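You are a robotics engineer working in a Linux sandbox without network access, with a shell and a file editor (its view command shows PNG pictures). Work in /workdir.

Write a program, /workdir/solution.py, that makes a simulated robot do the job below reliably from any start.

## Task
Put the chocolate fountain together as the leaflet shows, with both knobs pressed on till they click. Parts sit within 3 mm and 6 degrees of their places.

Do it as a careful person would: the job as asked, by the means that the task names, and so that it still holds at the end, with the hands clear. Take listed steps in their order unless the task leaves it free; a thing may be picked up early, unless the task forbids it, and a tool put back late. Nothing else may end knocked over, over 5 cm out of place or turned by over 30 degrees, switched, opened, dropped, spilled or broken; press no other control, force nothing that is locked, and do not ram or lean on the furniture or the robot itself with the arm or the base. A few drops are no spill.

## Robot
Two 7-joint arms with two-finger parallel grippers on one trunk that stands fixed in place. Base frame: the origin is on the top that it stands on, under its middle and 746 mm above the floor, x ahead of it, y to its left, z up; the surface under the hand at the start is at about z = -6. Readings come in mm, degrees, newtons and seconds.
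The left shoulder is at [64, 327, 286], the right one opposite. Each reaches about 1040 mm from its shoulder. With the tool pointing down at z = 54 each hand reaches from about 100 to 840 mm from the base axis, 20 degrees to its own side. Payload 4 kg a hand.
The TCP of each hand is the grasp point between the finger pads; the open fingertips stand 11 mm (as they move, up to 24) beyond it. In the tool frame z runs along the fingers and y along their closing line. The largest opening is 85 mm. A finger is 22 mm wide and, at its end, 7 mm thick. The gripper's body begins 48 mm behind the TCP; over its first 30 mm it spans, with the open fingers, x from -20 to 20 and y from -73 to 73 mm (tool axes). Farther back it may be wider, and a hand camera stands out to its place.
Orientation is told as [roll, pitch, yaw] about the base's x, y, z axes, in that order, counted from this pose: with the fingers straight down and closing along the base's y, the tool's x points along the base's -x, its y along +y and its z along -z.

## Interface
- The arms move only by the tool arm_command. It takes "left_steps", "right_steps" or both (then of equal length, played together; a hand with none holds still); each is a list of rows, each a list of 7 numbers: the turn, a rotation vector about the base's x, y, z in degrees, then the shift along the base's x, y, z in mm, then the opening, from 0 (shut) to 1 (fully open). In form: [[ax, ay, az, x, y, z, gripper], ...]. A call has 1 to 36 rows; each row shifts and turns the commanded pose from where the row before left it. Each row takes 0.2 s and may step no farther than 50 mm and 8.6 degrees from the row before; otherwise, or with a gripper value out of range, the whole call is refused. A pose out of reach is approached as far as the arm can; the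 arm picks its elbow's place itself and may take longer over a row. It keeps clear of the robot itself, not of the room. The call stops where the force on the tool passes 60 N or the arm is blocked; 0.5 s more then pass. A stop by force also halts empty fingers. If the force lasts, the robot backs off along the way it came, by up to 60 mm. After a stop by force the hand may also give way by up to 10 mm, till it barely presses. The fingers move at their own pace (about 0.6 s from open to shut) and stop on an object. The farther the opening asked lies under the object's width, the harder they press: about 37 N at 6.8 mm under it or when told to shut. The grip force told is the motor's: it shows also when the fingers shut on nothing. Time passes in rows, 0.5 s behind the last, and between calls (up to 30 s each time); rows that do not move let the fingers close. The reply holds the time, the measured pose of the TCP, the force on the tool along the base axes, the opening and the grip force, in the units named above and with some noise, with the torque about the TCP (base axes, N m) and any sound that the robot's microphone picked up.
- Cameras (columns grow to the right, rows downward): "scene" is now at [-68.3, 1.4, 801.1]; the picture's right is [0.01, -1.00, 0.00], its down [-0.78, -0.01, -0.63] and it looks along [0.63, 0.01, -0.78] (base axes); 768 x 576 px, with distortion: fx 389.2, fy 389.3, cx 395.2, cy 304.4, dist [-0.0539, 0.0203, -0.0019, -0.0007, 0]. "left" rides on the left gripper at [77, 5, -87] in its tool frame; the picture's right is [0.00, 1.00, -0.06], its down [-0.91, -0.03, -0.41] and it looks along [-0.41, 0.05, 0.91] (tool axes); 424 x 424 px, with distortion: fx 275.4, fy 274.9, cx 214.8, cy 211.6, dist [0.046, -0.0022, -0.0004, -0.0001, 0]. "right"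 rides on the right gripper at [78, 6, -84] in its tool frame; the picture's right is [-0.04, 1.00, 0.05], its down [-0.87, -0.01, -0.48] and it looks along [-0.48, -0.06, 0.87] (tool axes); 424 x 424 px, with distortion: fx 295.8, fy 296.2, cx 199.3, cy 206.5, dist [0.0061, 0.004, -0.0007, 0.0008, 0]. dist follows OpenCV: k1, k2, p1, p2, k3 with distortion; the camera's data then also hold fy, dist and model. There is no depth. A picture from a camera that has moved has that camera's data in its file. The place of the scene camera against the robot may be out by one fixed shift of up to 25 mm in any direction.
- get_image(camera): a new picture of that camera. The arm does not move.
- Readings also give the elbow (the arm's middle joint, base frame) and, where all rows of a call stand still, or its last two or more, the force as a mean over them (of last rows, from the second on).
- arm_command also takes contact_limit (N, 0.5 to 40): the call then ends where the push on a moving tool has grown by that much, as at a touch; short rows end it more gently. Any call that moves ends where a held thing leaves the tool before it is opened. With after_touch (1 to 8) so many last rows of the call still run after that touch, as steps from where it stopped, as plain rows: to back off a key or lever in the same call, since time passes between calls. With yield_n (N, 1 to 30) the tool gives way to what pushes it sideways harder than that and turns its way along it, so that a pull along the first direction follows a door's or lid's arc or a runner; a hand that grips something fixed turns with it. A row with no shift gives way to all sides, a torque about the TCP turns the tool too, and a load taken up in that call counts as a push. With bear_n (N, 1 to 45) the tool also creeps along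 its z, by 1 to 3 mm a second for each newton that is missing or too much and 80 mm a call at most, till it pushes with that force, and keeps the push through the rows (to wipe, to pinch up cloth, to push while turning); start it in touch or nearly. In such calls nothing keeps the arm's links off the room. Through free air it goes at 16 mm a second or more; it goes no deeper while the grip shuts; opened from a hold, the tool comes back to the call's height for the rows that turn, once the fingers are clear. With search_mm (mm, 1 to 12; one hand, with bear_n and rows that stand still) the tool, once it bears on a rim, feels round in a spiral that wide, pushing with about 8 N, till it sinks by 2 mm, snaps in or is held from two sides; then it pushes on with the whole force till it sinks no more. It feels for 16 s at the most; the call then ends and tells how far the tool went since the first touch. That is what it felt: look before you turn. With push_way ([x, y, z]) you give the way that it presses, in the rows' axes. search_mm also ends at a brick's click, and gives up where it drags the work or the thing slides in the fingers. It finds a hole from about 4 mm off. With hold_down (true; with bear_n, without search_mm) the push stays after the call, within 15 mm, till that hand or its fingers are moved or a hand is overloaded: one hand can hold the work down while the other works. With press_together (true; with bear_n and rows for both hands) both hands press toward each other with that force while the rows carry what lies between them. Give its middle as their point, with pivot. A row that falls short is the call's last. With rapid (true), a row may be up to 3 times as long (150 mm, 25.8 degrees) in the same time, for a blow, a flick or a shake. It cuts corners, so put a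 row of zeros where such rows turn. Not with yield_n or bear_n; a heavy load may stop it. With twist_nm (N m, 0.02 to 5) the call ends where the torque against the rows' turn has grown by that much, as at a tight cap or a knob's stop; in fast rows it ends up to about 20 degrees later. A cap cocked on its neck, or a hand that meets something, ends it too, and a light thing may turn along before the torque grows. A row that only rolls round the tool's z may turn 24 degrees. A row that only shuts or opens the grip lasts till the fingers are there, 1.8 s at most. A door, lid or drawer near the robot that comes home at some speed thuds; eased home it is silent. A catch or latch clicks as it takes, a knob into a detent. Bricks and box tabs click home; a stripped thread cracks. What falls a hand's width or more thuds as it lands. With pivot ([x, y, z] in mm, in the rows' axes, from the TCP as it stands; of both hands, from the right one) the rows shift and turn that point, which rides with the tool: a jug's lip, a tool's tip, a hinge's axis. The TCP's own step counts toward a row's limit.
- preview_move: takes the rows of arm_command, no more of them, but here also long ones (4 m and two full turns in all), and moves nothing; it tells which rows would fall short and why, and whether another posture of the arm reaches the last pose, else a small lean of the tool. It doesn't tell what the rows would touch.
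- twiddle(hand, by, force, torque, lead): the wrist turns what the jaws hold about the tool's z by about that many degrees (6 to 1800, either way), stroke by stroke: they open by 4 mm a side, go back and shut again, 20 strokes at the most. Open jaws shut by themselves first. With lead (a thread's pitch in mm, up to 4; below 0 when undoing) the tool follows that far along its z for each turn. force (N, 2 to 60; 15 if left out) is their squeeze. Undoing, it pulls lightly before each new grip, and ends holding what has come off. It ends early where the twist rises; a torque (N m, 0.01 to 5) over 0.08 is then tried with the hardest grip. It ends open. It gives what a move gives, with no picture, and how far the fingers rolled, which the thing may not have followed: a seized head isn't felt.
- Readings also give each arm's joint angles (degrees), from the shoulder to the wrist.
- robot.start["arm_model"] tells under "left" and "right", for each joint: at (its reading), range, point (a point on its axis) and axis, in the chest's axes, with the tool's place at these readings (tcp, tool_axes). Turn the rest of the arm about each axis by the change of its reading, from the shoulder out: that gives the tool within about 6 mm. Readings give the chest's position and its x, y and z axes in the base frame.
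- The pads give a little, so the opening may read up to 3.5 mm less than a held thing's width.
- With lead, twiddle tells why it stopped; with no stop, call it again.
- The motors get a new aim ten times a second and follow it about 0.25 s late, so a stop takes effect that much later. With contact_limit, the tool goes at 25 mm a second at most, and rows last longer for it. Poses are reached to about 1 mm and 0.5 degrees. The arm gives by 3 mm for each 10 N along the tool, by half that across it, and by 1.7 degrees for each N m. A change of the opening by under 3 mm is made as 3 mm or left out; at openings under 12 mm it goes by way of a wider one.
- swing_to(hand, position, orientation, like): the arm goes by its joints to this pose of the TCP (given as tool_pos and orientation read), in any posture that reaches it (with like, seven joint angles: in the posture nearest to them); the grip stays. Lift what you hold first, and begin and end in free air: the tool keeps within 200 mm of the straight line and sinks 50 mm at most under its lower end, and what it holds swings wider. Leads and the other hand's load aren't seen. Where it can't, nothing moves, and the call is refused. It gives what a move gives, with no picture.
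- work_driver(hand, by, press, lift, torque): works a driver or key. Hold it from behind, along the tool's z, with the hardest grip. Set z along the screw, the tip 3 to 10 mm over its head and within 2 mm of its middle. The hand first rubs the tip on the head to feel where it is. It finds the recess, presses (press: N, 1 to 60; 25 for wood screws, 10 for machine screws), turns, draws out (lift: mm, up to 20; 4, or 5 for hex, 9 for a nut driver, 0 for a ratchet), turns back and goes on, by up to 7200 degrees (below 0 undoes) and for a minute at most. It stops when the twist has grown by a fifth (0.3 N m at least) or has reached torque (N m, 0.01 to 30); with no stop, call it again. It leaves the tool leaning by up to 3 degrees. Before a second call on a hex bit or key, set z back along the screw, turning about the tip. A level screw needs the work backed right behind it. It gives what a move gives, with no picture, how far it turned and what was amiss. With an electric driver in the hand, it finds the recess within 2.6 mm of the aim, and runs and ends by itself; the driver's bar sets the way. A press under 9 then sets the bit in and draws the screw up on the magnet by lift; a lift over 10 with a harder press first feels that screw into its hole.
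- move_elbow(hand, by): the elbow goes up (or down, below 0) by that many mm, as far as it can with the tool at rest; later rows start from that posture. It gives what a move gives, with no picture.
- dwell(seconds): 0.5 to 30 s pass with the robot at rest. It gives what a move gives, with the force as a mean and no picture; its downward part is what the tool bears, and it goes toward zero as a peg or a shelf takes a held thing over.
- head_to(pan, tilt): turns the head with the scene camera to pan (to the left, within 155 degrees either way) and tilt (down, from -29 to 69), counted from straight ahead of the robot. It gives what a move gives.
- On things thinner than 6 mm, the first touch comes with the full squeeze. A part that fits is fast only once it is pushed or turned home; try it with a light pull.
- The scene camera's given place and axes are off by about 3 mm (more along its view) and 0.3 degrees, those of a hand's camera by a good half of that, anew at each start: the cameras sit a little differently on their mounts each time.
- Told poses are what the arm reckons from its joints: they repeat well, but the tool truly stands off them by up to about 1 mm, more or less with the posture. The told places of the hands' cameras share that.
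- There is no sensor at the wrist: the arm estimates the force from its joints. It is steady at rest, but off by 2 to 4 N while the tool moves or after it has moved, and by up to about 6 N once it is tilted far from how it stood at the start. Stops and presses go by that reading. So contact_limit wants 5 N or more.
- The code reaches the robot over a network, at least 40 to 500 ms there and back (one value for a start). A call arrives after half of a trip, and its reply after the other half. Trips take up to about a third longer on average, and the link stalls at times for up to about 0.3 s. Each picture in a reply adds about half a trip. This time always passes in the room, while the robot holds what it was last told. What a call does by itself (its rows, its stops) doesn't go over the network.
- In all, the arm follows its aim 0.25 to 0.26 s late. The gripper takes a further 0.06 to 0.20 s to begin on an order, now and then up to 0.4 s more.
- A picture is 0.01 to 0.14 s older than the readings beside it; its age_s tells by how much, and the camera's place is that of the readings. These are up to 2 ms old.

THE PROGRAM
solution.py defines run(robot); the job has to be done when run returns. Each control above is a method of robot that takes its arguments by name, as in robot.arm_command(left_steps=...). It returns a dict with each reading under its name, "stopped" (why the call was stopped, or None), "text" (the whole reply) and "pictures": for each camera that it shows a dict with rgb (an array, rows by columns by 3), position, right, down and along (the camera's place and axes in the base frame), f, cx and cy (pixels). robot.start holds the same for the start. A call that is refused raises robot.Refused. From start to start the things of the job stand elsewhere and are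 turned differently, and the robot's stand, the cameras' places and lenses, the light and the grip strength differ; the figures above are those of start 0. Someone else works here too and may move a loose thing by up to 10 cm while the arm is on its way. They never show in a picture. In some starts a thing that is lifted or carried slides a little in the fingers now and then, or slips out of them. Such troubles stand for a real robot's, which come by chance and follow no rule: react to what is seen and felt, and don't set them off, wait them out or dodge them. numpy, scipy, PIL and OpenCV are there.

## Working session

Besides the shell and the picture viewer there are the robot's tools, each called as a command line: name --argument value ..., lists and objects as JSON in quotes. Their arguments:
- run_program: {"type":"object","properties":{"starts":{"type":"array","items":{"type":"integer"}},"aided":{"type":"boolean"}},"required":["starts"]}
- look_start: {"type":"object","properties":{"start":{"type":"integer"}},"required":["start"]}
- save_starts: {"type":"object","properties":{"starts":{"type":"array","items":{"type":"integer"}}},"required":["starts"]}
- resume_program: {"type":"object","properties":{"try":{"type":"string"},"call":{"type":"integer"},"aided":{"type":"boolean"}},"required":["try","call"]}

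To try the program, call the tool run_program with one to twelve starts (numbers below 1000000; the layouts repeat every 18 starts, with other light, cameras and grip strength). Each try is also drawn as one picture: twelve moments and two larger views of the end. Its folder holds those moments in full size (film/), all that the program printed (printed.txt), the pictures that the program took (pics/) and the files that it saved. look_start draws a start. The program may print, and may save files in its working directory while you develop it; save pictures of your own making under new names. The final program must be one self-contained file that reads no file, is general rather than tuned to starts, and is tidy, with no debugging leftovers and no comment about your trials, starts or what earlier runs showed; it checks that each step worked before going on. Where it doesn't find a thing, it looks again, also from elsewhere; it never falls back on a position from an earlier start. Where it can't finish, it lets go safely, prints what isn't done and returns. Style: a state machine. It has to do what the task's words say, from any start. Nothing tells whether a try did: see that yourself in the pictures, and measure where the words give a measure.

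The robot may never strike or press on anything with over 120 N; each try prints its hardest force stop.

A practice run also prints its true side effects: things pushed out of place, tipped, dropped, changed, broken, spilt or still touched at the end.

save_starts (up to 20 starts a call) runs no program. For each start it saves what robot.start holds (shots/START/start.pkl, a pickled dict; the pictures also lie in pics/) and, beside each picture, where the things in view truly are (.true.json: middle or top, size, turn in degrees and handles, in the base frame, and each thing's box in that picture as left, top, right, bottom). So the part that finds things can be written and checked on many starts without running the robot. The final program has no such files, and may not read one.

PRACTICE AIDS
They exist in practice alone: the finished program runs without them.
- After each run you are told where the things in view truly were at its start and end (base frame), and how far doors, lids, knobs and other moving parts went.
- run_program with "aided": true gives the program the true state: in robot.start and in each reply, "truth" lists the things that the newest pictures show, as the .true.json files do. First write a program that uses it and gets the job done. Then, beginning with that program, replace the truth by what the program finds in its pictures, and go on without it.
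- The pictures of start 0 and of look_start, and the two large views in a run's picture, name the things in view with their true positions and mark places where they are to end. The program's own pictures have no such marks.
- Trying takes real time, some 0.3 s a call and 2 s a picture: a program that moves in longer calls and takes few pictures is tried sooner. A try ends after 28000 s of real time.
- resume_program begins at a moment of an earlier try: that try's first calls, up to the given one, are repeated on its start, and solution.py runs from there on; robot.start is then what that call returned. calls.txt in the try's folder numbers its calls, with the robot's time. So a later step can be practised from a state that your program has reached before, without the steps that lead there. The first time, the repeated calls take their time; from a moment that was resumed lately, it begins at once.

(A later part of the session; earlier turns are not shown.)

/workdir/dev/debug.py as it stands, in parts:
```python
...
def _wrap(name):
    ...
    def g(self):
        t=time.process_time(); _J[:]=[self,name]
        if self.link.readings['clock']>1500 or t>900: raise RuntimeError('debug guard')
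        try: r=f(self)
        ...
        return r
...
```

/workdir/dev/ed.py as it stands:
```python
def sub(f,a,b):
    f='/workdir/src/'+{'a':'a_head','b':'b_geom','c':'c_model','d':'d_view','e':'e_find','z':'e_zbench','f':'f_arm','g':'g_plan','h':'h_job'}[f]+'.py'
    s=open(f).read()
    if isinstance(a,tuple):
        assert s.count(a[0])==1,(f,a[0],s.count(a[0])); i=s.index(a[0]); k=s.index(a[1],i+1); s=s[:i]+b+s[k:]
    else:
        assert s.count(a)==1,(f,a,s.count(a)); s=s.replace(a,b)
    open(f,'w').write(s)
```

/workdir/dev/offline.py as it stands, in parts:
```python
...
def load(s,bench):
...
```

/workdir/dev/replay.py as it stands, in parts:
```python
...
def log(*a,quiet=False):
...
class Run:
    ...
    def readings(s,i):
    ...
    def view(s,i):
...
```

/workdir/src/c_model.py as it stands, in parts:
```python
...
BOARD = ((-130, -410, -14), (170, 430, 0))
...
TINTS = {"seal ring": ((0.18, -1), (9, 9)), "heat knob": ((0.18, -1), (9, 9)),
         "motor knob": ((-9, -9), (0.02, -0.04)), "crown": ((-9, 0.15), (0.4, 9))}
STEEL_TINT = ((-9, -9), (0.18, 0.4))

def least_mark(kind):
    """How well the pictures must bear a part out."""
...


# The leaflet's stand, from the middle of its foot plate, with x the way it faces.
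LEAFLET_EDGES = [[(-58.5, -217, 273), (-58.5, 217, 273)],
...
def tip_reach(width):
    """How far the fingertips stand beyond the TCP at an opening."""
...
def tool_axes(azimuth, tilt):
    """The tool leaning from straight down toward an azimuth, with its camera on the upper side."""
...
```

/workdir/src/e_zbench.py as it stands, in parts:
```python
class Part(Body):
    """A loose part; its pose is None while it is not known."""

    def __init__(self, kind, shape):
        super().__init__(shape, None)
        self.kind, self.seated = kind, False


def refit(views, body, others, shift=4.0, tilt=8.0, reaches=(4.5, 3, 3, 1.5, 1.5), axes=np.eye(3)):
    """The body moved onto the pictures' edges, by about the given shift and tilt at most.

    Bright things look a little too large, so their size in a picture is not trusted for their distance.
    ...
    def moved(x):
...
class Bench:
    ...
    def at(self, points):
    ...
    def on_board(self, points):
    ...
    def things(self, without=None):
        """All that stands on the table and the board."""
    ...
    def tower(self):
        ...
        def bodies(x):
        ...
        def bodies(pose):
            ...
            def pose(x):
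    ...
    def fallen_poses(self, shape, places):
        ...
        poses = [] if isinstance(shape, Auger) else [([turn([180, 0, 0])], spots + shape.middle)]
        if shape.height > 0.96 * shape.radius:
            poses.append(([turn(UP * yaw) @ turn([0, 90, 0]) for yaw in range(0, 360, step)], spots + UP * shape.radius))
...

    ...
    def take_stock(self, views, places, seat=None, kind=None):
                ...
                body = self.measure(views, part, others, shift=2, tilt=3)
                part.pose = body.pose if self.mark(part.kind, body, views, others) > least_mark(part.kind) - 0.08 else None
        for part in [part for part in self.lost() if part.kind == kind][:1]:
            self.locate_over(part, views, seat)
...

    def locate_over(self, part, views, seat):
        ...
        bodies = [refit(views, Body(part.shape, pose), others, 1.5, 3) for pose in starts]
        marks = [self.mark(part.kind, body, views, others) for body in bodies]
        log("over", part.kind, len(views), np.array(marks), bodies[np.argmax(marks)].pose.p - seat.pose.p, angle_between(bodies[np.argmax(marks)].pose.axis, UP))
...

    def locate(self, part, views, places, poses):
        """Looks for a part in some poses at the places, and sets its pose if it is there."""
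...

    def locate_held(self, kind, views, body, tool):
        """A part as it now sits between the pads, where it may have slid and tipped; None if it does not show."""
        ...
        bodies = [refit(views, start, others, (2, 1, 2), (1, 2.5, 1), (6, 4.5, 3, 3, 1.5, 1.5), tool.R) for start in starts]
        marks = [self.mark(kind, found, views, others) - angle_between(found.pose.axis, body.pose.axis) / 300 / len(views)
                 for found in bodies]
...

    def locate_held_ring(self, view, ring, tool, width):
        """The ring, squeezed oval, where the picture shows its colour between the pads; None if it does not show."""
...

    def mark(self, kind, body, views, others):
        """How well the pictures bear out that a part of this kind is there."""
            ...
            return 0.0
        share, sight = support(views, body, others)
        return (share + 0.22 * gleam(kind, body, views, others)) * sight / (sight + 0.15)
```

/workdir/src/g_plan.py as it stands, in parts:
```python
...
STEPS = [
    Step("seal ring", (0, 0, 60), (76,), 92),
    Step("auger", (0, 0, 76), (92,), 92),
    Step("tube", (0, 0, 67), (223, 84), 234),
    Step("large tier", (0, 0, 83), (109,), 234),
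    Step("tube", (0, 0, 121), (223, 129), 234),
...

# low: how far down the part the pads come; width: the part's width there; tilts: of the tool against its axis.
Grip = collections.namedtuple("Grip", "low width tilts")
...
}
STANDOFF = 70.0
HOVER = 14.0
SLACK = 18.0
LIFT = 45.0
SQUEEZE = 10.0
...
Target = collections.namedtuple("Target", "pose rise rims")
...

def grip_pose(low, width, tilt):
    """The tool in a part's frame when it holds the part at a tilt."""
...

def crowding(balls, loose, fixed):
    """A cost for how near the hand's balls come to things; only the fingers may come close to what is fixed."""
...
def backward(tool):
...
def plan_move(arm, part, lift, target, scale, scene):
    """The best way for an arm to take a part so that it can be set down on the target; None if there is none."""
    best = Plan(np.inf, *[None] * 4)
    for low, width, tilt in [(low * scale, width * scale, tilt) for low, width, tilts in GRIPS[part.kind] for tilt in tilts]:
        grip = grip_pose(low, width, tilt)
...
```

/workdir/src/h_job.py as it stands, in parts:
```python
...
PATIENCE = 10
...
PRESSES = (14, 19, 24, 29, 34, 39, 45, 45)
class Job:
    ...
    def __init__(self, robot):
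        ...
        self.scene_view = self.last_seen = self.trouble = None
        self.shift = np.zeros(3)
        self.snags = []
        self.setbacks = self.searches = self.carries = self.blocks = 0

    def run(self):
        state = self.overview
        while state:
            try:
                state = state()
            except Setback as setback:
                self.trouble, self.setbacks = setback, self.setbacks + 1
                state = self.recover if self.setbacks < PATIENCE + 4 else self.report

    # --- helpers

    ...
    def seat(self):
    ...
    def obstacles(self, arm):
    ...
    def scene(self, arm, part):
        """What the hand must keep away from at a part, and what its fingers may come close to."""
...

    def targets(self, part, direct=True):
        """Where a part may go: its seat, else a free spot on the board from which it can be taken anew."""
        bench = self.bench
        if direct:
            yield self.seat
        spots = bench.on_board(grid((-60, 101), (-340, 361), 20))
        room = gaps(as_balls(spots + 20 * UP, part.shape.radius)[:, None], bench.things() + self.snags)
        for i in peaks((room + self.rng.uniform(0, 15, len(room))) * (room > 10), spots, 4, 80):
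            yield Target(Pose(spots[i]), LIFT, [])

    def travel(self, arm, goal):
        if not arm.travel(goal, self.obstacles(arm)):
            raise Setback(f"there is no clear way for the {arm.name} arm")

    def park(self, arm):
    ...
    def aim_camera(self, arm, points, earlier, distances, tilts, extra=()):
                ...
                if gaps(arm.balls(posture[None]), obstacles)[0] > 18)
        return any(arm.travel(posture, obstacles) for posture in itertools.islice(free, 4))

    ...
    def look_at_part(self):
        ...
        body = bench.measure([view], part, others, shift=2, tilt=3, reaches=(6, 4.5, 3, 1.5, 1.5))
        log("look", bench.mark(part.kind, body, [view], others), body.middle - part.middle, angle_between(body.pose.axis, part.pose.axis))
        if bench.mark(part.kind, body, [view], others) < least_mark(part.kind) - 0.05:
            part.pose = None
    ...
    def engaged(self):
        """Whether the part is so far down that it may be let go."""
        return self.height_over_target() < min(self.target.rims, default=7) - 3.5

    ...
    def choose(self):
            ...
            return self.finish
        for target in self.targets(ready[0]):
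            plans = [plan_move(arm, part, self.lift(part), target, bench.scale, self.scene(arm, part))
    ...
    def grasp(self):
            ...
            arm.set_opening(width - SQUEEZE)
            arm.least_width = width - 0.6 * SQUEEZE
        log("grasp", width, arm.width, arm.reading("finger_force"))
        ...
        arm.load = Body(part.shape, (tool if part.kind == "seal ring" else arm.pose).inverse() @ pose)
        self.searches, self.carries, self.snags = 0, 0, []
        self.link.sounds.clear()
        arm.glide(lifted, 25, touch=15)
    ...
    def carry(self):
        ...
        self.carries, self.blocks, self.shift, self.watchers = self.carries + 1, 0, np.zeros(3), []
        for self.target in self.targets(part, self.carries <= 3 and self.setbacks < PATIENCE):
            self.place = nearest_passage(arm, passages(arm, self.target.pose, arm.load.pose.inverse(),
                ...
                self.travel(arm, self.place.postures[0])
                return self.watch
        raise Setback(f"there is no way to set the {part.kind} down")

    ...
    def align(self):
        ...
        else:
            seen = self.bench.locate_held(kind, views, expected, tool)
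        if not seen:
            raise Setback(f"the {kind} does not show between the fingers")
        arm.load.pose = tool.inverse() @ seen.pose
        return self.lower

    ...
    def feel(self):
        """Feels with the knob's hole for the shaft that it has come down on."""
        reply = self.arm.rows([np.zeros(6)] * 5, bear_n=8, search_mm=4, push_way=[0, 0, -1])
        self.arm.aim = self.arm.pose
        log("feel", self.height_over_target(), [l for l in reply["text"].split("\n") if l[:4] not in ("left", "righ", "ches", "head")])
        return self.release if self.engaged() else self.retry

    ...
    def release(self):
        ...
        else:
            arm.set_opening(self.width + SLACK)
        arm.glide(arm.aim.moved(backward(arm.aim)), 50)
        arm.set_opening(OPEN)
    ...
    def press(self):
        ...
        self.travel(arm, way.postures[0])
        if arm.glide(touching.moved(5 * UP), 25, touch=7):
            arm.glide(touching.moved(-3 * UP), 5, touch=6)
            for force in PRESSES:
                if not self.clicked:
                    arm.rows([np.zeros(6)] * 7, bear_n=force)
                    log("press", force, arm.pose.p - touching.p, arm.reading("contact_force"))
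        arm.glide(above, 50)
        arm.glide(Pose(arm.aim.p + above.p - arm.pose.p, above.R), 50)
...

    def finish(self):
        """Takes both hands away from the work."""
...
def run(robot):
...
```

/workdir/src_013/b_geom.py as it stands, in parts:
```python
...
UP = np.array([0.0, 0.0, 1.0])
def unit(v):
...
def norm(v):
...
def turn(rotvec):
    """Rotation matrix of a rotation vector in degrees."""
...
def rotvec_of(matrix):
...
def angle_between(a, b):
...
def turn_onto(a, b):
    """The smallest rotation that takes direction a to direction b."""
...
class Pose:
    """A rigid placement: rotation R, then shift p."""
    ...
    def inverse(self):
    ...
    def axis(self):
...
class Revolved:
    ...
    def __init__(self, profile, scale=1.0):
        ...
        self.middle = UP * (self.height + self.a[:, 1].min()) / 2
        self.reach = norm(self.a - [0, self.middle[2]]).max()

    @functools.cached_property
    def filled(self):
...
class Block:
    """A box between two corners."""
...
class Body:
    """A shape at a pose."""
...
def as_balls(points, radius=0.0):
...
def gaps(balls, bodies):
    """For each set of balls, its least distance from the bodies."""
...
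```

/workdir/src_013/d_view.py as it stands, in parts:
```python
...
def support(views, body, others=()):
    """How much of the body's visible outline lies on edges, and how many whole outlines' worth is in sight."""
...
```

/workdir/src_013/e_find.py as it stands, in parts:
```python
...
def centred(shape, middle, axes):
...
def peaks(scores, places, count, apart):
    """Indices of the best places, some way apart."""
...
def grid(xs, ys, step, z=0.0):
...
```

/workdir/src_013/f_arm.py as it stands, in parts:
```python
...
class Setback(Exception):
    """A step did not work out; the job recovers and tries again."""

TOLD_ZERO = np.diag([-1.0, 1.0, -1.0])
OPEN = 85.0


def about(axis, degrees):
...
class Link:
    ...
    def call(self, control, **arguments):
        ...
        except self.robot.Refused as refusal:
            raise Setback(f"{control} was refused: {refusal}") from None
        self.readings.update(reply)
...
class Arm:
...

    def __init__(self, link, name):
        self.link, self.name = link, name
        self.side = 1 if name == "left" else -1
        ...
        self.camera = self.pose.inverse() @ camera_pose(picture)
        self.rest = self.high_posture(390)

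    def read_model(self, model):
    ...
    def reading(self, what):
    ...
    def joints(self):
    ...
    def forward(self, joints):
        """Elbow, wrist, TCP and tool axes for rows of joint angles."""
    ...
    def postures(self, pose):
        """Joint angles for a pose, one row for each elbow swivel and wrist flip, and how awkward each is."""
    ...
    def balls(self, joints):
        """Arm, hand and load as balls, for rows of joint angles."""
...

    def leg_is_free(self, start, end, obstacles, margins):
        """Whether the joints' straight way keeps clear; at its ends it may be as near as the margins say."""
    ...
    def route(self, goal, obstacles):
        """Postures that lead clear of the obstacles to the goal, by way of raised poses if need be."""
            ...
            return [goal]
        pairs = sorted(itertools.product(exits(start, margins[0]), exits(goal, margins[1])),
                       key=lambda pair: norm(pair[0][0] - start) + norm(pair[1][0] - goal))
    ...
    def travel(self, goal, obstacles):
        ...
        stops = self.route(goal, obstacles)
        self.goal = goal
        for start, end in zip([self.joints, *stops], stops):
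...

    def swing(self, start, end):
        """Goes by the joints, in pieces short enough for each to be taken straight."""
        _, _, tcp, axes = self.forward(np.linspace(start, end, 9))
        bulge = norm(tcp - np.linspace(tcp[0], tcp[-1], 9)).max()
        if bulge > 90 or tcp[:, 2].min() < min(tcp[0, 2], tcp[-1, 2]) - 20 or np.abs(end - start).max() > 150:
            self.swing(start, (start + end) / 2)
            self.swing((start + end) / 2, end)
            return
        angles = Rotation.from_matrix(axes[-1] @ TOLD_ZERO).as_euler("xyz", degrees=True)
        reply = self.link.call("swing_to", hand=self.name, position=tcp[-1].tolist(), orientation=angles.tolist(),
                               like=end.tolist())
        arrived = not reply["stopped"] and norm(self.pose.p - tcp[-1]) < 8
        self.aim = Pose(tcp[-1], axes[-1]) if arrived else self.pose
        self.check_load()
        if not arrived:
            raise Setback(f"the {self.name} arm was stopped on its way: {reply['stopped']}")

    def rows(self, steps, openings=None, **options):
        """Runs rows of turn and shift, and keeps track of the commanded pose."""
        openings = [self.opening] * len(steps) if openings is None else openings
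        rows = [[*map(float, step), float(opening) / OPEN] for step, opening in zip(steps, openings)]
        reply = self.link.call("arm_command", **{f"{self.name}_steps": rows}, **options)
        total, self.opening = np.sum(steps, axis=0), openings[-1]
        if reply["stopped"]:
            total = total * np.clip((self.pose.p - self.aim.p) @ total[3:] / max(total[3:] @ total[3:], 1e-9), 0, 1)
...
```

```bash
cd /workdir && python3 - <<'E'
exec(open('/workdir/dev/ed.py').read())
# swings
sub('f','''TOLD_ZERO = np''','''class Refusal(Setback):
    """The robot has refused a call."""


TOLD_ZERO = np''')
sub('f','raise Setback(f"{control} was refused','raise Refusal(f"{control} was refused')
sub('f',('    def swing(self','    def rows(self'),'''    def swing(self, start, end):
        """Goes by the joints, in pieces short enough for each to be taken straight; by rows where that is refused."""
        _, _, tcp, axes = self.forward(np.linspace(start, end, 9))
        goal, change = Pose(tcp[-1], axes[-1]), np.abs(end - start).max()
        bulge = norm(tcp - np.linspace(tcp[0], tcp[-1], 9)).max()
        if bulge < 90 and tcp[:, 2].min() > min(tcp[0, 2], tcp[-1, 2]) - 20 and change < 150:
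            angles = Rotation.from_matrix(goal.R @ TOLD_ZERO).as_euler("xyz", degrees=True)
            try:
                return self.arrive(goal, self.link.call("swing_to", hand=self.name, position=goal.p.tolist(),
                                                        orientation=angles.tolist(), like=end.tolist())["stopped"])
            except Refusal:
                if change < 15:
                    return self.arrive(goal, not self.glide(goal))
        self.swing(start, (start + end) / 2)
        return self.swing((start + end) / 2, end)

    def arrive(self, goal, stopped):
        there = not stopped and norm(self.pose.p - goal.p) < 8
        self.aim = goal if there else self.pose
        self.check_load()
        if not there:
            raise Setback(f"the {self.name} arm was stopped on its way")

''')
# marks
sub('c',('def least_mark','# The leaflet\'s stand'),'''def least_mark(kind, expected=False):
    """How well the pictures must bear a part out; less is asked where it is expected."""
    if expected:
        return 0.22 if kind == "auger" else 0.27
    return {"auger": 0.27, "seal ring": 0.3, "heat knob": 0.38, "tube": 0.38, "large tier": 0.48,
            "medium tier": 0.44}.get(kind, 0.42)


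''')
sub('z',('    def mark(self','        share, sight = support(views, body, others)\n        return (share'),'''    def has_colour(self, kind, body, views, others):
        core = Body(getattr(body.shape, "core", body.shape), body.pose)
        skin = body.pose(core.shape.skin(4))
        tints = [tint for view in views for tint in view.tints(skin, [core, *others]) - self.board_tints[view.name]]
        low, high = TINTS.get(kind, STEEL_TINT)
        return bool(tints) and np.all((np.median(tints, axis=0) > low) & (np.median(tints, axis=0) < high))

    def mark(self, kind, body, views, others, expected=False):
        """How well the pictures bear out that a part of this kind is there.

        Shiny parts take on the hand's colour when it is near, so an expected one is known by its edges alone.
        """
        if (kind == "seal ring" or not expected) and not self.has_colour(kind, body, views, others):
            return 0.0
''')
sub('z','''                part.pose = body.pose if self.mark(part.kind, body, views, others) > least_mark(part.kind) - 0.08 else None
''','''                part.pose = body.pose if self.confirms(part.kind, body, views, others) else None
''')
s=open('/workdir/src/e_zbench.py').read().rstrip('\n')+'''

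    def confirms(self, kind, body, views, others):
        """Whether the pictures show a part where it is expected."""
        return self.mark(kind, body, views, others, True) > least_mark(kind, True)


'''
open('/workdir/src/e_zbench.py','w').write(s)
sub('z',('        marks = [self.mark(part.kind, body, views, others) for body in bodies]','    def locate(self'),'''        marks = [self.mark(part.kind, body, views, others, True) - 0.08 * (norm(body.pose.p - seat.pose.p) > 3)
                 for body in bodies]
        log("over", part.kind, len(views), np.array(marks), bodies[np.argmax(marks)].pose.p - seat.pose.p, angle_between(bodies[np.argmax(marks)].pose.axis, UP))
        part.pose = bodies[np.argmax(marks)].pose if max(marks) > least_mark(part.kind, True) + 0.04 else None

''')
sub('z',('        marks = [self.mark(kind, found, views, others) - angle','    def locate_held_ring'),'''        marks = [self.mark(kind, found, views, others, True)
                 - (0.05 * (found is not bodies[0]) + angle_between(found.pose.axis, body.pose.axis) / 300) / len(views)
                 for found in bodies]
        log("held", len(views), np.array(marks), (bodies[np.argmax(marks)].middle - body.middle) @ tool.R, rotvec_of(turn_onto(body.pose.axis, bodies[np.argmax(marks)].pose.axis)) @ tool.R)
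        return bodies[np.argmax(marks)] if max(marks) > least_mark(kind, True) - 0.03 else None

''')
sub('h','''        log("look", bench.mark(part.kind, body, [view], others),''','''        log("look", bench.mark(part.kind, body, [view], others, True),''')
sub('h','if bench.mark(part.kind, body, [view], others) < least_mark(part.kind) - 0.05:','if not bench.confirms(part.kind, body, [view], others):')
E
grep -h 'over tube' runs/013*/log.txt | awk '{print $5}' | tr -d '[' | sort -n | tr '\n' ' '
cat > /tmp/a.py <<'E'
exec(open('/workdir/dev/replay.py').read())
r=Run('013_start64')
i=max(k for k in r.S if k<=511); j=r.at(i); r.readings(511); print(i)
j.unseen=[Body(Block((-300,-600,-50),(350,620,70)),j.bench.board)]
for a in j.arms:
    ob=j.obstacles(a); B=a.balls(a.joints[None])
    print(a.name,a.joints,a.pose.p,angle_between(a.pose.axis,-UP),[round(gaps(B,[o])[0]) for o in ob], len(a.route(a.rest,ob)))
r=Run('013_start59')
i=max(k for k in r.S if k<=380); j=r.at(i); r.readings(370); print(i)
part=j.part
a=j.arms[1]; p=plan_move(a,part,LIFT,j.seat,j.bench.scale,j.scene(a,part)); q=p.pick.postures[0]; ob=j.obstacles(a)
print(q,[round(gaps(a.balls(q[None]),[o])[0]) for o in ob],len(a.route(q,ob)))
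E
python3 /tmp/a.py; python3 dev/rec.py 013_start64 calls 505-516 | sed 's/{"[rl].*//' | cut -c1-220
```

```text
0.12 0.13 0.14 0.14 0.16 0.17 0.19 0.39 0.39 0.41 0.41 0.41 0.41 0.42 0.42 0.42 0.42 0.42 0.43 0.43 0.44 0.45 0.46 0.46 0.46 0.46 0.47 0.47 0.48 0.48 0.48 0.48 0.49 0.49 0.5 0.51 0.52 0.54 0.56 0.58 0.58 510
left [56.2 51.7 -2.7 38.2 15.7 96.  66.4] [ 453.8 -145.9  247.8] 14.801321102229279 [44, 60, 60, 55, 60, 60, 60, 60, 60, 60, 60, 60, 60, 60, 60, 60, 60, 60, 60, 40, 55, 60, 44, 34, 39, 60, 60, 30, 60, 60, 40, 60, 59] 0
right [-11.8  -1.6   6.9  93.7  -0.6  78.    3.8] [ 399.6 -439.8  390. ] 9.90199985513328 [55, 60, 60, 60, 41, 60, 60, 60, 60, 60, 60, 60, 60, 53, 60, 60, 60, 60, 60, 60, 60, 60, 60, 60, 60, 60, 60, 60, 60, 60, 60, 60, 60] 1
380
[ 76.01  71.49   0.    27.12  21.69  84.59 108.13] [37, 40, 42, 60, 60, 60, 59, 60, 60, 60, 60, 60, 60, 60, 60, 60, 60, 27, 41, 40, 60, 60, 60, 60, 60, 56, 60, 60, 60, 60, 60, 60, 40] 0
505 get_image {'camera': 'left'} -> (None, None, None, None, None, '', {'taken': ''})
506 swing_to {'hand': 'left', 'position': [400.0, 440.0, 420.0], 'orientation': [0.0, 10.0, -165.0], 'like': [-18.7, -1.4, 0.0, 88.0, -0.6, 83.4, 3.7]} -> (969.8, [399.7, 440.1, 420.2], [0.6, -0.3, 2.5], 85.1, 0.1, '', {
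507 swing_to {'hand': 'left', 'position': [551.2, 196.5, 398.9], 'orientation': [-6.8, -2.2, 124.7], 'like': [19.1, 26.0, 0.0, 56.4, 6.7, 95.4, 37.0]} -> (972.4, [551.1, 195.6, 398.1], [0.4, 1.2, 0.0], 85.1, 0.0, '', {})
508 swing_to {'hand': 'left', 'position': [454.2, -146.0, 303.1], 'orientation': [0.0, -14.7, 56.2], 'like': [57.0, 53.3, 0.0, 24.7, 14.1, 107.4, 70.4]} -> (974.9, [453.6, -146.9, 303.0], [-0.5, -0.5, 0.9], 85.1, 0.1, ''
509 swing_to {'hand': 'left', 'position': [454.2, -146.0, 248.1], 'orientation': [0.0, -14.7, 56.2], 'like': [57.0, 51.8, 0.0, 38.0, 13.6, 96.0, 67.6]} -> (976.2, [453.9, -145.8, 248.6], [0.1, -1.1, 2.3], 85.1, 0.0, '', 
510 get_image {'camera': 'left'} -> (None, None, None, None, None, '', {'taken': ''})
511 swing_to {'hand': 'right', 'position': [400.0, -440.0, 390.0], 'orientation': [0.0, 10.0, 165.0], 'like': [-18.7, -1.4, 0.0, 93.6, -0.7, 77.9, 3.8]} -> (977.6, [399.6, -439.8, 390.0], [1.7, -1.4, -0.5], 85.1, 0.1, ''
512 arm_command {'left_steps': ('15x sum', [-0.0, 0.0, -0.0, -9.9, -14.7, 67.7], 85.0), 'contact_limit': 15} -> (981.4, [443.8, -161.0, 314.9], [0.1, 0.3, 0.2], 85.1, 0.0, '', 
513 arm_command {'left_steps': ('2x sum', [0.0, 0.0, 0.0, 0.0, 0.0, 0.0], 85.0)} -> (982.4, [443.9, -160.9, 315.3], [0.1, 0.4, 0.2], 85.1, 0.1, '', 
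514 swing_to {'hand': 'left', 'position': [427.8, 99.8, 374.1], 'orientation': [0.0, 28.0, 43.0], 'like': [15.3, 25.0, 0.0, 68.5, -24.0, 101.0, 120.0]} -> (986.0, [427.4, 99.9, 375.0], [-0.2, -1.5, 0.3], 85.1, 0.1, '', {
515 swing_to {'hand': 'left', 'position': [521.0, 41.5, 184.1], 'orientation': [0.0, 28.0, 43.0], 'like': [18.4, 46.7, 0.0, 65.1, -24.5, 83.1, 124.8]} -> (987.7, [520.8, 41.3, 183.9], [-2.1, -2.2, -0.9], 85.1, 0.0, '', {
516 get_image {'camera': 'left'} -> (None, None, None, None, None, '', {'taken': ''})
```

```bash
cd /workdir && python3 - <<'E'
exec(open('/workdir/dev/ed.py').read())
sub('f',('        pairs = sorted(itertools.product(exits','    def travel(self'),'''        sides = exits(start, margins[0]), exits(goal, margins[1])
        for first, last in sorted(itertools.product(*sides), key=lambda pair: norm(pair[0][0] - start) + norm(pair[1][0] - goal)):
            if self.leg_is_free(first[0], last[0], obstacles, (first[1], last[1])):
                return [first[0], last[0], goal]
        for middle in sorted(self.waypoints, key=lambda joints: norm(joints - start) + norm(joints - goal)):
            links = []
            for side in sides:
                links += itertools.islice((joints for joints, margin in side
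                                           if self.leg_is_free(joints, middle, obstacles, (margin, 28))), 1)
                if not links:
                    break
            if len(links) == 2:
                return [links[0], middle, links[1], goal]
        return []

    def posture_at(self, x, y, z, azimuth):
        """The easiest posture with the hand nearly straight down; y and the azimuth count toward the arm's side."""
        options, cost = self.postures(Pose([x, y * self.side, z], tool_axes(azimuth * self.side, 10)))
        return options[cost.argmin()]

''')
sub('f','''        self.rest = self.high_posture(390)
''','''        self.rest = self.posture_at(400, 440, 390, 15)
        self.waypoints = [self.posture_at(*place, azimuth) for place in self.HIGH_PLACES for azimuth in (15, -80, 80)]
''')
sub('f','''
    def __init__(self, link, name):''','''    HIGH_PLACES = [(400, 440, 420), (400, 440, 520), (560, 330, 420), (560, 180, 420), (520, 20, 420)]

    def __init__(self, link, name):''')
# grips
sub('g',('# low: how far','STANDOFF = '),'''# low: how far down the part the pads come; width: the part's width there; tilts: of the tool against its axis;
# inverted: all this counts with the part upside down.
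Grip = collections.namedtuple("Grip", "low width tilts inverted", defaults=[False])
KNOB_GRIPS = [Grip(7, 26.8, (0, 10, 20, 30, 45)), Grip(4, 26.8, (52, 60, 70)), Grip(3, 26.8, (50, 56), True)]
GRIPS = {
    "seal ring": [Grip(1.2, 46, (0, 10, 20, 30))],
    "auger": [Grip(122, 20.6, (0, 15, 30, 45, 60, 75, 90)), *(Grip(low, 20.6, (60, 75, 90, 100)) for low in (100, 80, 60))],
    "tube": [Grip(38.5, 30.4, (15, 30, 45, 52, 60, 70, 80, 90, 98, 106, 114)), Grip(35, 41, (45, 55), True)],
    "large tier": [Grip(25, 46, (30, 45, 52, 60, 70, 80))],
    "medium tier": [Grip(25, 46, (15, 30, 45, 52, 60, 70, 80))],
    "small tier": [Grip(25, 46, (0, 15, 30, 45, 60))],
    "crown": [Grip(14, 54, (0, 15, 30, 45, 60, 75)), Grip(13, 40.4, (50, 56), True)],
    "heat knob": KNOB_GRIPS,
    "motor knob": KNOB_GRIPS,
}
''')
sub('g',('def grip_pose','def crowding'),'''def grip_poses(part, scale):
    """The tool's poses in a part's frame when it holds the part, each with the part's width and the tool's tilt."""
    for low, width, tilts, inverted in GRIPS[part.kind]:
        frame = Pose(UP * part.shape.height, turn([0, 180, 0])) if inverted else Pose()
        for tilt in tilts if inverted == part.inverted else ():
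            axes = tool_axes(0, tilt)
            sine, _, rise = axes[:, 2]
            beyond = min(12 * np.sqrt(sine), part.shape.radius - 1.5 - 11 * abs(rise) if tilt > 48 else np.inf)
            tips = np.array([beyond, 0, low * scale + 11 * sine + 26 * max(0.0, rise)])
            yield frame @ Pose(tips - tip_reach(width * scale) * axes[:, 2], axes), width * scale, tilt


''')
sub('g',('    for low, width, tilt in [(low * scale','        picks = '),'''    for grip, width, tilt in grip_poses(part, scale):
''')
sub('e','''        self.kind, self.seated = kind, False
''','''        self.kind, self.seated = kind, False

    @property
    def inverted(self):
        return self.pose.axis[2] < -0.7
''') if 'class Part' in open('/workdir/src/e_find.py').read() else sub('z','''        self.kind, self.seated = kind, False
''','''        self.kind, self.seated = kind, False

    @property
    def inverted(self):
        return self.pose.axis[2] < -0.7
''')
E
python3 /tmp/a.py | cut -c1-30,150-
```

```text
510
left [56.2 51.7 -2.7 38.2 15.760, 60, 60, 40, 55, 60, 44, 34, 39, 60, 60, 30, 60, 60, 40, 60, 59] 0
right [-11.8  -1.6   6.9  93.7, 60, 60, 60, 60, 60, 60, 60, 60, 60, 60, 60, 60, 60, 60, 60, 60, 60, 60] 1
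380
[ 76.01  71.49   0.    27.12  0, 56, 60, 60, 60, 60, 60, 60, 40] 0
```

```bash
cd /workdir && cat > /tmp/b.py <<'E'
exec(open('/workdir/dev/replay.py').read())
def dbg(a,q,ob):
    _,_,tcp,axes=a.forward(q); inward=unit((a.shoulder-tcp)*[1,1,0]); print(tcp)
    for rise,back in a.EXITS:
        o,c=a.postures(Pose(tcp+rise*UP+back*inward,axes)); ch=np.where(np.isfinite(c),np.abs(o-q).max(1),np.inf)
        if ch.min()>70: print(rise,back,'unreach'); continue
        e=o[ch.argmin()]; B=a.balls(np.linspace(q,e,12)); g=[gaps(B,[x]).min() for x in ob]
        W=[]
        for w in a.waypoints[::2]:
            B=a.balls(np.linspace(e,w,25)); gg=[gaps(B,[x]).min() for x in ob]; W.append((int(np.argmin(gg)),round(min(gg))))
        print(rise,back,int(np.argmin(g)),round(min(g)),W)
r=Run('013_start64')
j=r.at(510); a=j.arms[0]; dbg(a,a.joints,j.obstacles(a))
r=Run('013_start59'); j=r.at(380); r.readings(370); a=j.arms[1]; dbg(a,np.array([ 76.01,71.49,0.,27.12,21.69,84.59,108.13]),j.obstacles(a))
E
python3 /tmp/b.py
```

```text
[ 453.7  -146.02  248.48]
25 0 26 28 [(26, 20), (26, 20), (26, 20), (26, 19), (26, 19), (26, 20), (26, 25), (26, 24)]
55 0 26 28 [(0, 40), (17, 40), (0, 40), (31, 40), (17, 40), (0, 40), (31, 40), (31, 40)]
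110 0 unreach
110 70 26 27 [(0, 40), (31, 40), (31, 40), (0, 40), (31, 40), (17, 40), (0, 40), (17, 40)]
170 0 unreach
190 110 unreach
225 0 unreach
280 60 unreach
330 170 unreach
0 -80 unreach
90 -80 unreach
[337.58 318.09  84.97]
25 0 17 25 [(17, 15), (17, 11), (6, 19), (17, 12), (17, 10), (17, 13), (17, 10), (17, 7)]
55 0 17 24 [(6, 23), (6, 21), (6, 18), (6, 18), (6, 17), (6, 17), (17, 18), (17, 13)]
110 0 unreach
110 70 17 -13 [(17, -6), (17, -6), (17, -6), (17, -6), (17, -6), (17, -6), (17, -6), (17, -6)]
170 0 unreach
190 110 17 -10 [(17, 22), (17, 22), (17, 22), (17, 22), (17, 22), (17, 22), (17, 22), (17, 22)]
225 0 unreach
280 60 unreach
330 170 17 1 [(32, 40), (32, 40), (0, 40), (32, 40), (32, 40), (32, 40), (2, 40), (17, 40)]
0 -80 unreach
90 -80 unreach
```

```bash
cd /workdir && python3 - <<'E'
exec(open('/workdir/dev/ed.py').read())
sub('f',('    def leg_is_free','    def posture_at'),'''    def route(self, goal, obstacles, room):
        """Postures that lead to the goal with some room from the obstacles, by way of raised poses if need be.

        A stop on the way is a posture with the room asked for there, which is less at both ends.
        """
        def free(first, second):
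            change = second[0] - first[0]
            joints = np.linspace(first[0], second[0], int(np.abs(change) @ [0.5, 0.5, 0.3, 0.4, 0.2, 0.25, 0.1]) + 3)
            tcp = self.forward(joints)[2]
            wanted = np.minimum(first[1] + 0.15 * norm(tcp - tcp[0]), second[1] + 0.15 * norm(tcp - tcp[-1]))
            return all(np.all(gaps(self.balls(joints[i::3]), obstacles) >= np.minimum(wanted[i::3], room)) for i in range(3))

        def exits(end):
            _, _, tcp, axes = self.forward(end[0])
            inward = unit((self.shoulder - tcp) * [1, 1, 0])
            yield end
            for rise, back in self.EXITS:
                options, cost = self.postures(Pose(tcp + rise * UP + back * inward, axes))
                change = np.where(np.isfinite(cost), np.abs(options - end[0]).max(axis=1), np.inf)
                if change.min() < 70 and free(end, (options[change.argmin()], room)):
                    yield options[change.argmin()], room

        start = self.joints
        ends = list(zip([start, goal], np.minimum(gaps(self.balls(np.array([start, goal])), obstacles) - 3, room)))
        if free(*ends):
            return [goal]
        outs, ins = (list(exits(end)) for end in ends)
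        for first, last in sorted(itertools.product(outs, ins), key=lambda pair: norm(pair[0][0] - start) + norm(pair[1][0] - goal)):
            if free(first, last):
                return [first[0], last[0], goal]
        for middle in sorted(self.waypoints, key=lambda joints: norm(joints - start) + norm(joints - goal)):
            first = next((stop for stop in outs if free(stop, (middle, room))), None)
            last = first and next((stop for stop in ins if free(stop, (middle, room))), None)
            if last:
                return [first[0], middle, last[0], goal]
        return []

''')
sub('f',('    def travel(self','        self.goal = goal'),'''    def travel(self, goal, obstacles, rooms=ROOMS):
        """Goes clear of the obstacles to a posture; tells whether there was a way."""
        stops = next(filter(None, (self.route(goal, obstacles, room) for room in rooms)), [])
''')
sub('f','OPEN = 85.0\n','OPEN = 85.0\nROOMS = (28, 16)\n')
sub('h','return any(arm.travel(posture, obstacles) for','return any(arm.travel(posture, obstacles, ROOMS[:1]) for')

# job
sub('h',('    def run(self):','    # --- helpers'),'''    def run(self):
        state = self.overview
        while state:
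            try:
                state = state()
            except (Setback, ValueError) as setback:
                self.trouble, self.setbacks = setback, self.setbacks + 1
                state = [self.recover, self.let_go, self.report][np.clip(self.setbacks - PATIENCE - 3, 0, 2)]

''')
sub('h',('    def targets(self','    def travel(self'),'''    def targets(self, part, direct=True):
        """Where a part may go: its seat, else a free spot on the board, standing or lying, to be taken anew there."""
        bench, shape = self.bench, part.shape
        if direct:
            yield self.seat
        spots = bench.on_board(grid((-60, 101), (-340, 361), 20))
        room = gaps(as_balls(spots + 20 * UP, shape.radius + 15)[:, None], bench.things(part) + self.snags)
        spots = spots[peaks((room + self.rng.uniform(0, 15, len(room))) * (room > 0), spots, 4, 80)]
        for spot in spots:
            yield Target(Pose(spot), LIFT, [])
        for spot, yaw in itertools.product(spots, range(0, 360, 90)) if shape.can_lie else ():
            yield Target(centred(shape, spot + UP * shape.radius, turn(UP * yaw) @ turn([0, 90, 0])).pose, LIFT, [])

''')
sub('b','''        self.reach = norm(self.a - [0, self.middle[2]]).max()
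''','''        self.reach = norm(self.a - [0, self.middle[2]]).max()
        self.can_lie = self.height > 0.96 * self.radius
''')
sub('z','if shape.height > 0.96 * shape.radius:','if shape.can_lie:')
sub('h','for target in self.targets(ready[0]):','for target in self.targets(ready[0]):')
sub('h','min(self.target.rims, default=7) - 3.5','min(self.target.rims, default=30) - 3.5')
sub('h','arm.least_width = width - 0.6 * SQUEEZE','arm.least_width = width - 0.8 * SQUEEZE')
sub('h','''        self.searches, self.carries, self.snags = 0, 0, []
''','''        self.searches, self.carries, self.snags, self.grip_width = 0, 0, [], arm.width
''')
sub('h','''        self.shift = np.zeros(3)
        self.snags = []
''','''        self.shift, self.grip_width, self.snags = np.zeros(3), 0.0, []
''')
sub('h','''                return self.watch
''','''                return self.watch if self.target.rims else self.align
''')
sub('h','''            seen = self.bench.locate_held(kind, views, expected, tool)
        if not seen:
            raise Setback(f"the {kind} does not show between the fingers")
        arm.load.pose = tool.inverse() @ seen.pose
''','''            seen = abs(arm.width - self.grip_width) < 2 and self.bench.locate_held(kind, views, expected, tool)
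        if seen:
            arm.load.pose = tool.inverse() @ seen.pose
        elif self.target.rims or not arm.load:
            raise Setback(f"the {kind} does not show between the pads")
''')
sub('h','self.carries <= 3 and self.setbacks < PATIENCE):','direct):')
sub('h','''        for self.target in self.targets(part, direct):''','''        direct = self.carries <= 3 and self.setbacks < PATIENCE and arm.width > self.grip_width - 2
        for self.target in self.targets(part, direct):''')
sub('h','''            arm.set_opening(self.width + SLACK)
        arm.glide(arm.aim.moved(backward(arm.aim)), 50)''','''            arm.set_opening(self.width + SLACK, 1 if self.target.rims else 9)
        arm.glide(arm.aim.moved(backward(arm.aim)), 50)''')
sub('h',('        if arm.glide(touching.moved(5 * UP)','        arm.glide(above, 50)'),'''        if arm.glide(touching.moved(5 * UP), 25, touch=7) and not arm.glide(touching.moved(-5 * UP), 5, touch=6):
            for force in PRESSES:
                if not self.clicked:
                    arm.rows([np.zeros(6)] * 7, bear_n=force)
                    log("press", force, arm.pose.p - touching.p, arm.reading("contact_force"))
''')
sub('h','''        if not self.clicked:
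            raise Setback(f"the {knob.kind} has not clicked")''','''        if not self.clicked:
            knob.pose = None
            raise Setback(f"the {knob.kind} has not clicked")''')
sub('h','''    def finish(self):''','''    def let_go(self):
        """Gives up: sets what the hand still holds down right where it is."""
        arm = self.arm
        if arm.load:
            arm.load = None
            arm.glide(arm.aim.moved(UP * (self.bench.on_board(BOARD[0])[2] - arm.aim.p[2])), 20, touch=7)
            arm.set_opening(self.width + SLACK, 9)
            arm.glide(arm.aim.moved(backward(arm.aim)), 25, touch=15)
        return self.finish

    def finish(self):''')
E
python3 /tmp/a.py | cut -c1-30,150-; python3 dev/rec.py 014_start64 calls 82-90 | sed 's/{"[rl].*//' | cut -c1-250
```

```text
510
82 swing_to {'hand': 'left', 'position': [509.7, 17.9, 159.7], 'orientation': [0.0, 0.0, 170.0], 'like': [34.6, 39.4, 0.0, 77.5, -0.0, 63.2, -24.6]} -> (214.1, [509.2, 17.7, 159.7], [-0.9, 0.9, -0.5], 0.0, 32.9, '', {})
83 arm_command {'left_steps': ('13x sum', [0.0, 0.0, -0.0, 0.0, 0.0, -65.0], 0.0), 'contact_limit': 7} -> (217.2, [509.7, 17.3, 95.0], [-0.5, 0.6, -0.5], 0.0, 32.6, '', 
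84 arm_command {'left_steps': ('8x sum', [-0.0, -0.0, 0.0, 0.0, 0.0, -8.0], 0.0), 'contact_limit': 6} -> (219.8, [509.7, 17.4, 90.4], [-0.4, 1.1, 0.7], 0.0, 33.3, 'stopped in row 8 (left hand): the force on the tool changed ', 
85 arm_command {'left_steps': ('7x sum', [0.0, 0.0, 0.0, 0.0, 0.0, 0.0], 0.0), 'bear_n': 14} -> (221.8, [509.9, 17.3, 90.1], [-4.6, 3.9, 13.8], 0.0, 32.9, '', 
86 arm_command {'left_steps': ('7x sum', [0.0, 0.0, 0.0, 0.0, 0.0, 0.0], 0.0), 'bear_n': 19} -> (223.8, [509.9, 17.3, 90.0], [-6.0, 5.0, 18.8], 0.0, 32.8, '', 
87 arm_command {'left_steps': ('7x sum', [0.0, 0.0, 0.0, 0.0, 0.0, 0.0], 0.0), 'bear_n': 24} -> (225.8, [509.9, 17.2, 90.0], [-7.5, 6.1, 23.9], 0.0, 33.2, '', 
88 arm_command {'left_steps': ('7x sum', [0.0, 0.0, 0.0, 0.0, 0.0, 0.0], 0.0), 'bear_n': 29} -> (227.8, [510.0, 17.2, 89.9], [-9.2, 7.2, 29.0], 0.0, 32.7, '', 
89 arm_command {'left_steps': ('7x sum', [0.0, 0.0, 0.0, 0.0, 0.0, 0.0], 0.0), 'bear_n': 34} -> (229.7, [509.8, 17.4, 89.2], [-10.4, 8.4, 34.4], 0.0, 33.3, '', 
90 arm_command {'left_steps': ('7x sum', [0.0, 0.0, 0.0, 0.0, 0.0, 69.3], 0.0)} -> (231.7, [509.6, 18.2, 139.5], [-3.5, 1.1, -1.2], 0.0, 32.4, '', Traceback (most recent call last):
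  File "/tmp/a.py", line 7, in <module>
    print(a.name,a.joints,a.pose.p,angle_between(a.pose.axis,-UP),[round(gaps(B,[o])[0]) for o in ob], len(a.route(a.rest,ob)))
                                                                                                           ~~~~~~~^^^^^^^^^^^
TypeError: Arm.route() missing 1 required positional argument: 'room'
```

```bash
cd /workdir && sed -i 's/a.route(a.rest,ob)/a.route(a.rest,ob,16)/; s/a.route(q,ob)/a.route(q,ob,16)/' /tmp/a.py && python3 /tmp/a.py | awk '{print $NF}' && sed -i "s/\['clock'\]>1500 or t>900/['clock']>2200 or t>1200/" dev/debug.py && python3 - <<'E'
exec(open('/workdir/dev/ed.py').read())
sub('h',', [l for l in reply["text"].split("\\n") if l[:4] not in ("left", "righ", "ches", "head")])',')')
sub('h','reply = self.arm.rows([np.zeros(6)] * 5','self.arm.rows([np.zeros(6)] * 5')
E
cat > /tmp/b.py <<'E'
exec(open('/workdir/dev/replay.py').read())
r=Run('013_start66'); j=r.at(267); b=j.bench
def tryplan(part,step,label):
    j.todo=STEPS[step:]; t0=time.time()
    for n,target in enumerate(j.targets(part)):
        ps=[p for p in (plan_move(a,part,LIFT,target,b.scale,j.scene(a,part)) for a in j.arms) if p]
        if ps:
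            p=min(ps,key=lambda p:p.cost); print(label,part.kind,'target',n,p.arm.name,'tilt',round(angle_between(p.grip.axis,-UP)),'cost',round(p.cost,1),'t',round(time.time()-t0,1)); return target
    print(label,part.kind,'NONE',round(time.time()-t0,1))
tryplan(j.part,6,'far')
spot=b.on_board([0,300,0])
for kind,step in (('heat knob',9),('crown',8),('tube',6),('auger',1)):
    part=[p for p in b.parts if p.kind==kind][-1] if kind!='tube' else j.part; old=part.pose
    if kind=='auger':
        for p in b.tower(): p.pose=None; p.seated=False
    for yaw in (0,90,180,270):
        part.pose=centred(part.shape,spot+UP*part.shape.radius,turn(UP*yaw)@turn([0,90,0])).pose; tryplan(part,step,f'lying {yaw}')
    if kind!='auger': part.pose=centred(part.shape,spot+part.shape.middle,turn([180,0,0])).pose; tryplan(part,step,'inverted')
    part.pose=old
E
python3 /tmp/b.py
```

```text
510
3
1
380
3
far tube target 0 left tilt 106 cost 7.3 t 0.4
lying 0 heat knob target 0 left tilt 70 cost 6.5 t 0.3
lying 90 heat knob target 0 left tilt 52 cost 4.3 t 1.9
lying 180 heat knob target 0 right tilt 52 cost 5.4 t 3.1
lying 270 heat knob target 0 left tilt 70 cost 5.5 t 3.1
inverted heat knob target 5 right tilt 130 cost 5.1 t 1.4
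lying 0 crown target 0 left tilt 75 cost 5.4 t 0.3
lying 90 crown target 0 left tilt 45 cost 3.8 t 0.7
lying 180 crown target 0 right tilt 45 cost 5.0 t 1.3
lying 270 crown target 0 left tilt 75 cost 5.3 t 1.8
inverted crown target 5 left tilt 124 cost 6.3 t 1.6
lying 0 tube target 0 left tilt 80 cost 5.7 t 0.6
lying 90 tube target 0 left tilt 45 cost 3.7 t 1.0
lying 180 tube target 0 right tilt 45 cost 5.0 t 1.5
lying 270 tube target 0 left tilt 70 cost 5.4 t 2.3
inverted tube target 5 right tilt 125 cost 5.5 t 1.8
lying 0 auger target 0 left tilt 75 cost 5.4 t 1.5
lying 90 auger target 0 left tilt 60 cost 4.8 t 2.2
lying 180 auger target 0 left tilt 60 cost 5.8 t 2.3
lying 270 auger target 0 left tilt 75 cost 5.6 t 2.8
```

```bash
cd /workdir && cat src/*.py dev/debug.py > solution.py && python3 -c "import solution"; cat > dev/sum.sh <<'E'
#!/bin/bash
cd /workdir; python3 dev/events.py "$1*" | grep -v 'SLIDE seal' | awk '/^0/{h=$0;next}{print substr(h,10),$0}' | cut -c1-190
for d in runs/$1*; do echo "--- ${d#*start}: $(grep -v '^q' $d/log.txt | grep 'SETB\|SEARCH\|STOP\|REF\|REPORT\|SURVEY.*lost \[.*[a-z]\|Error\|feel' | grep -v 'it sank and' | sed 's/SETBACK in //; s/SEARCH.*lost/SEARCH/; s/REFUSED swing_to.*/REF/' | cut -c1-130 | tr '\n' ';')"; done
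python3 dev/touches.py "$1*"
E
chmod +x dev/sum.sh
```

```text
(no output)
```

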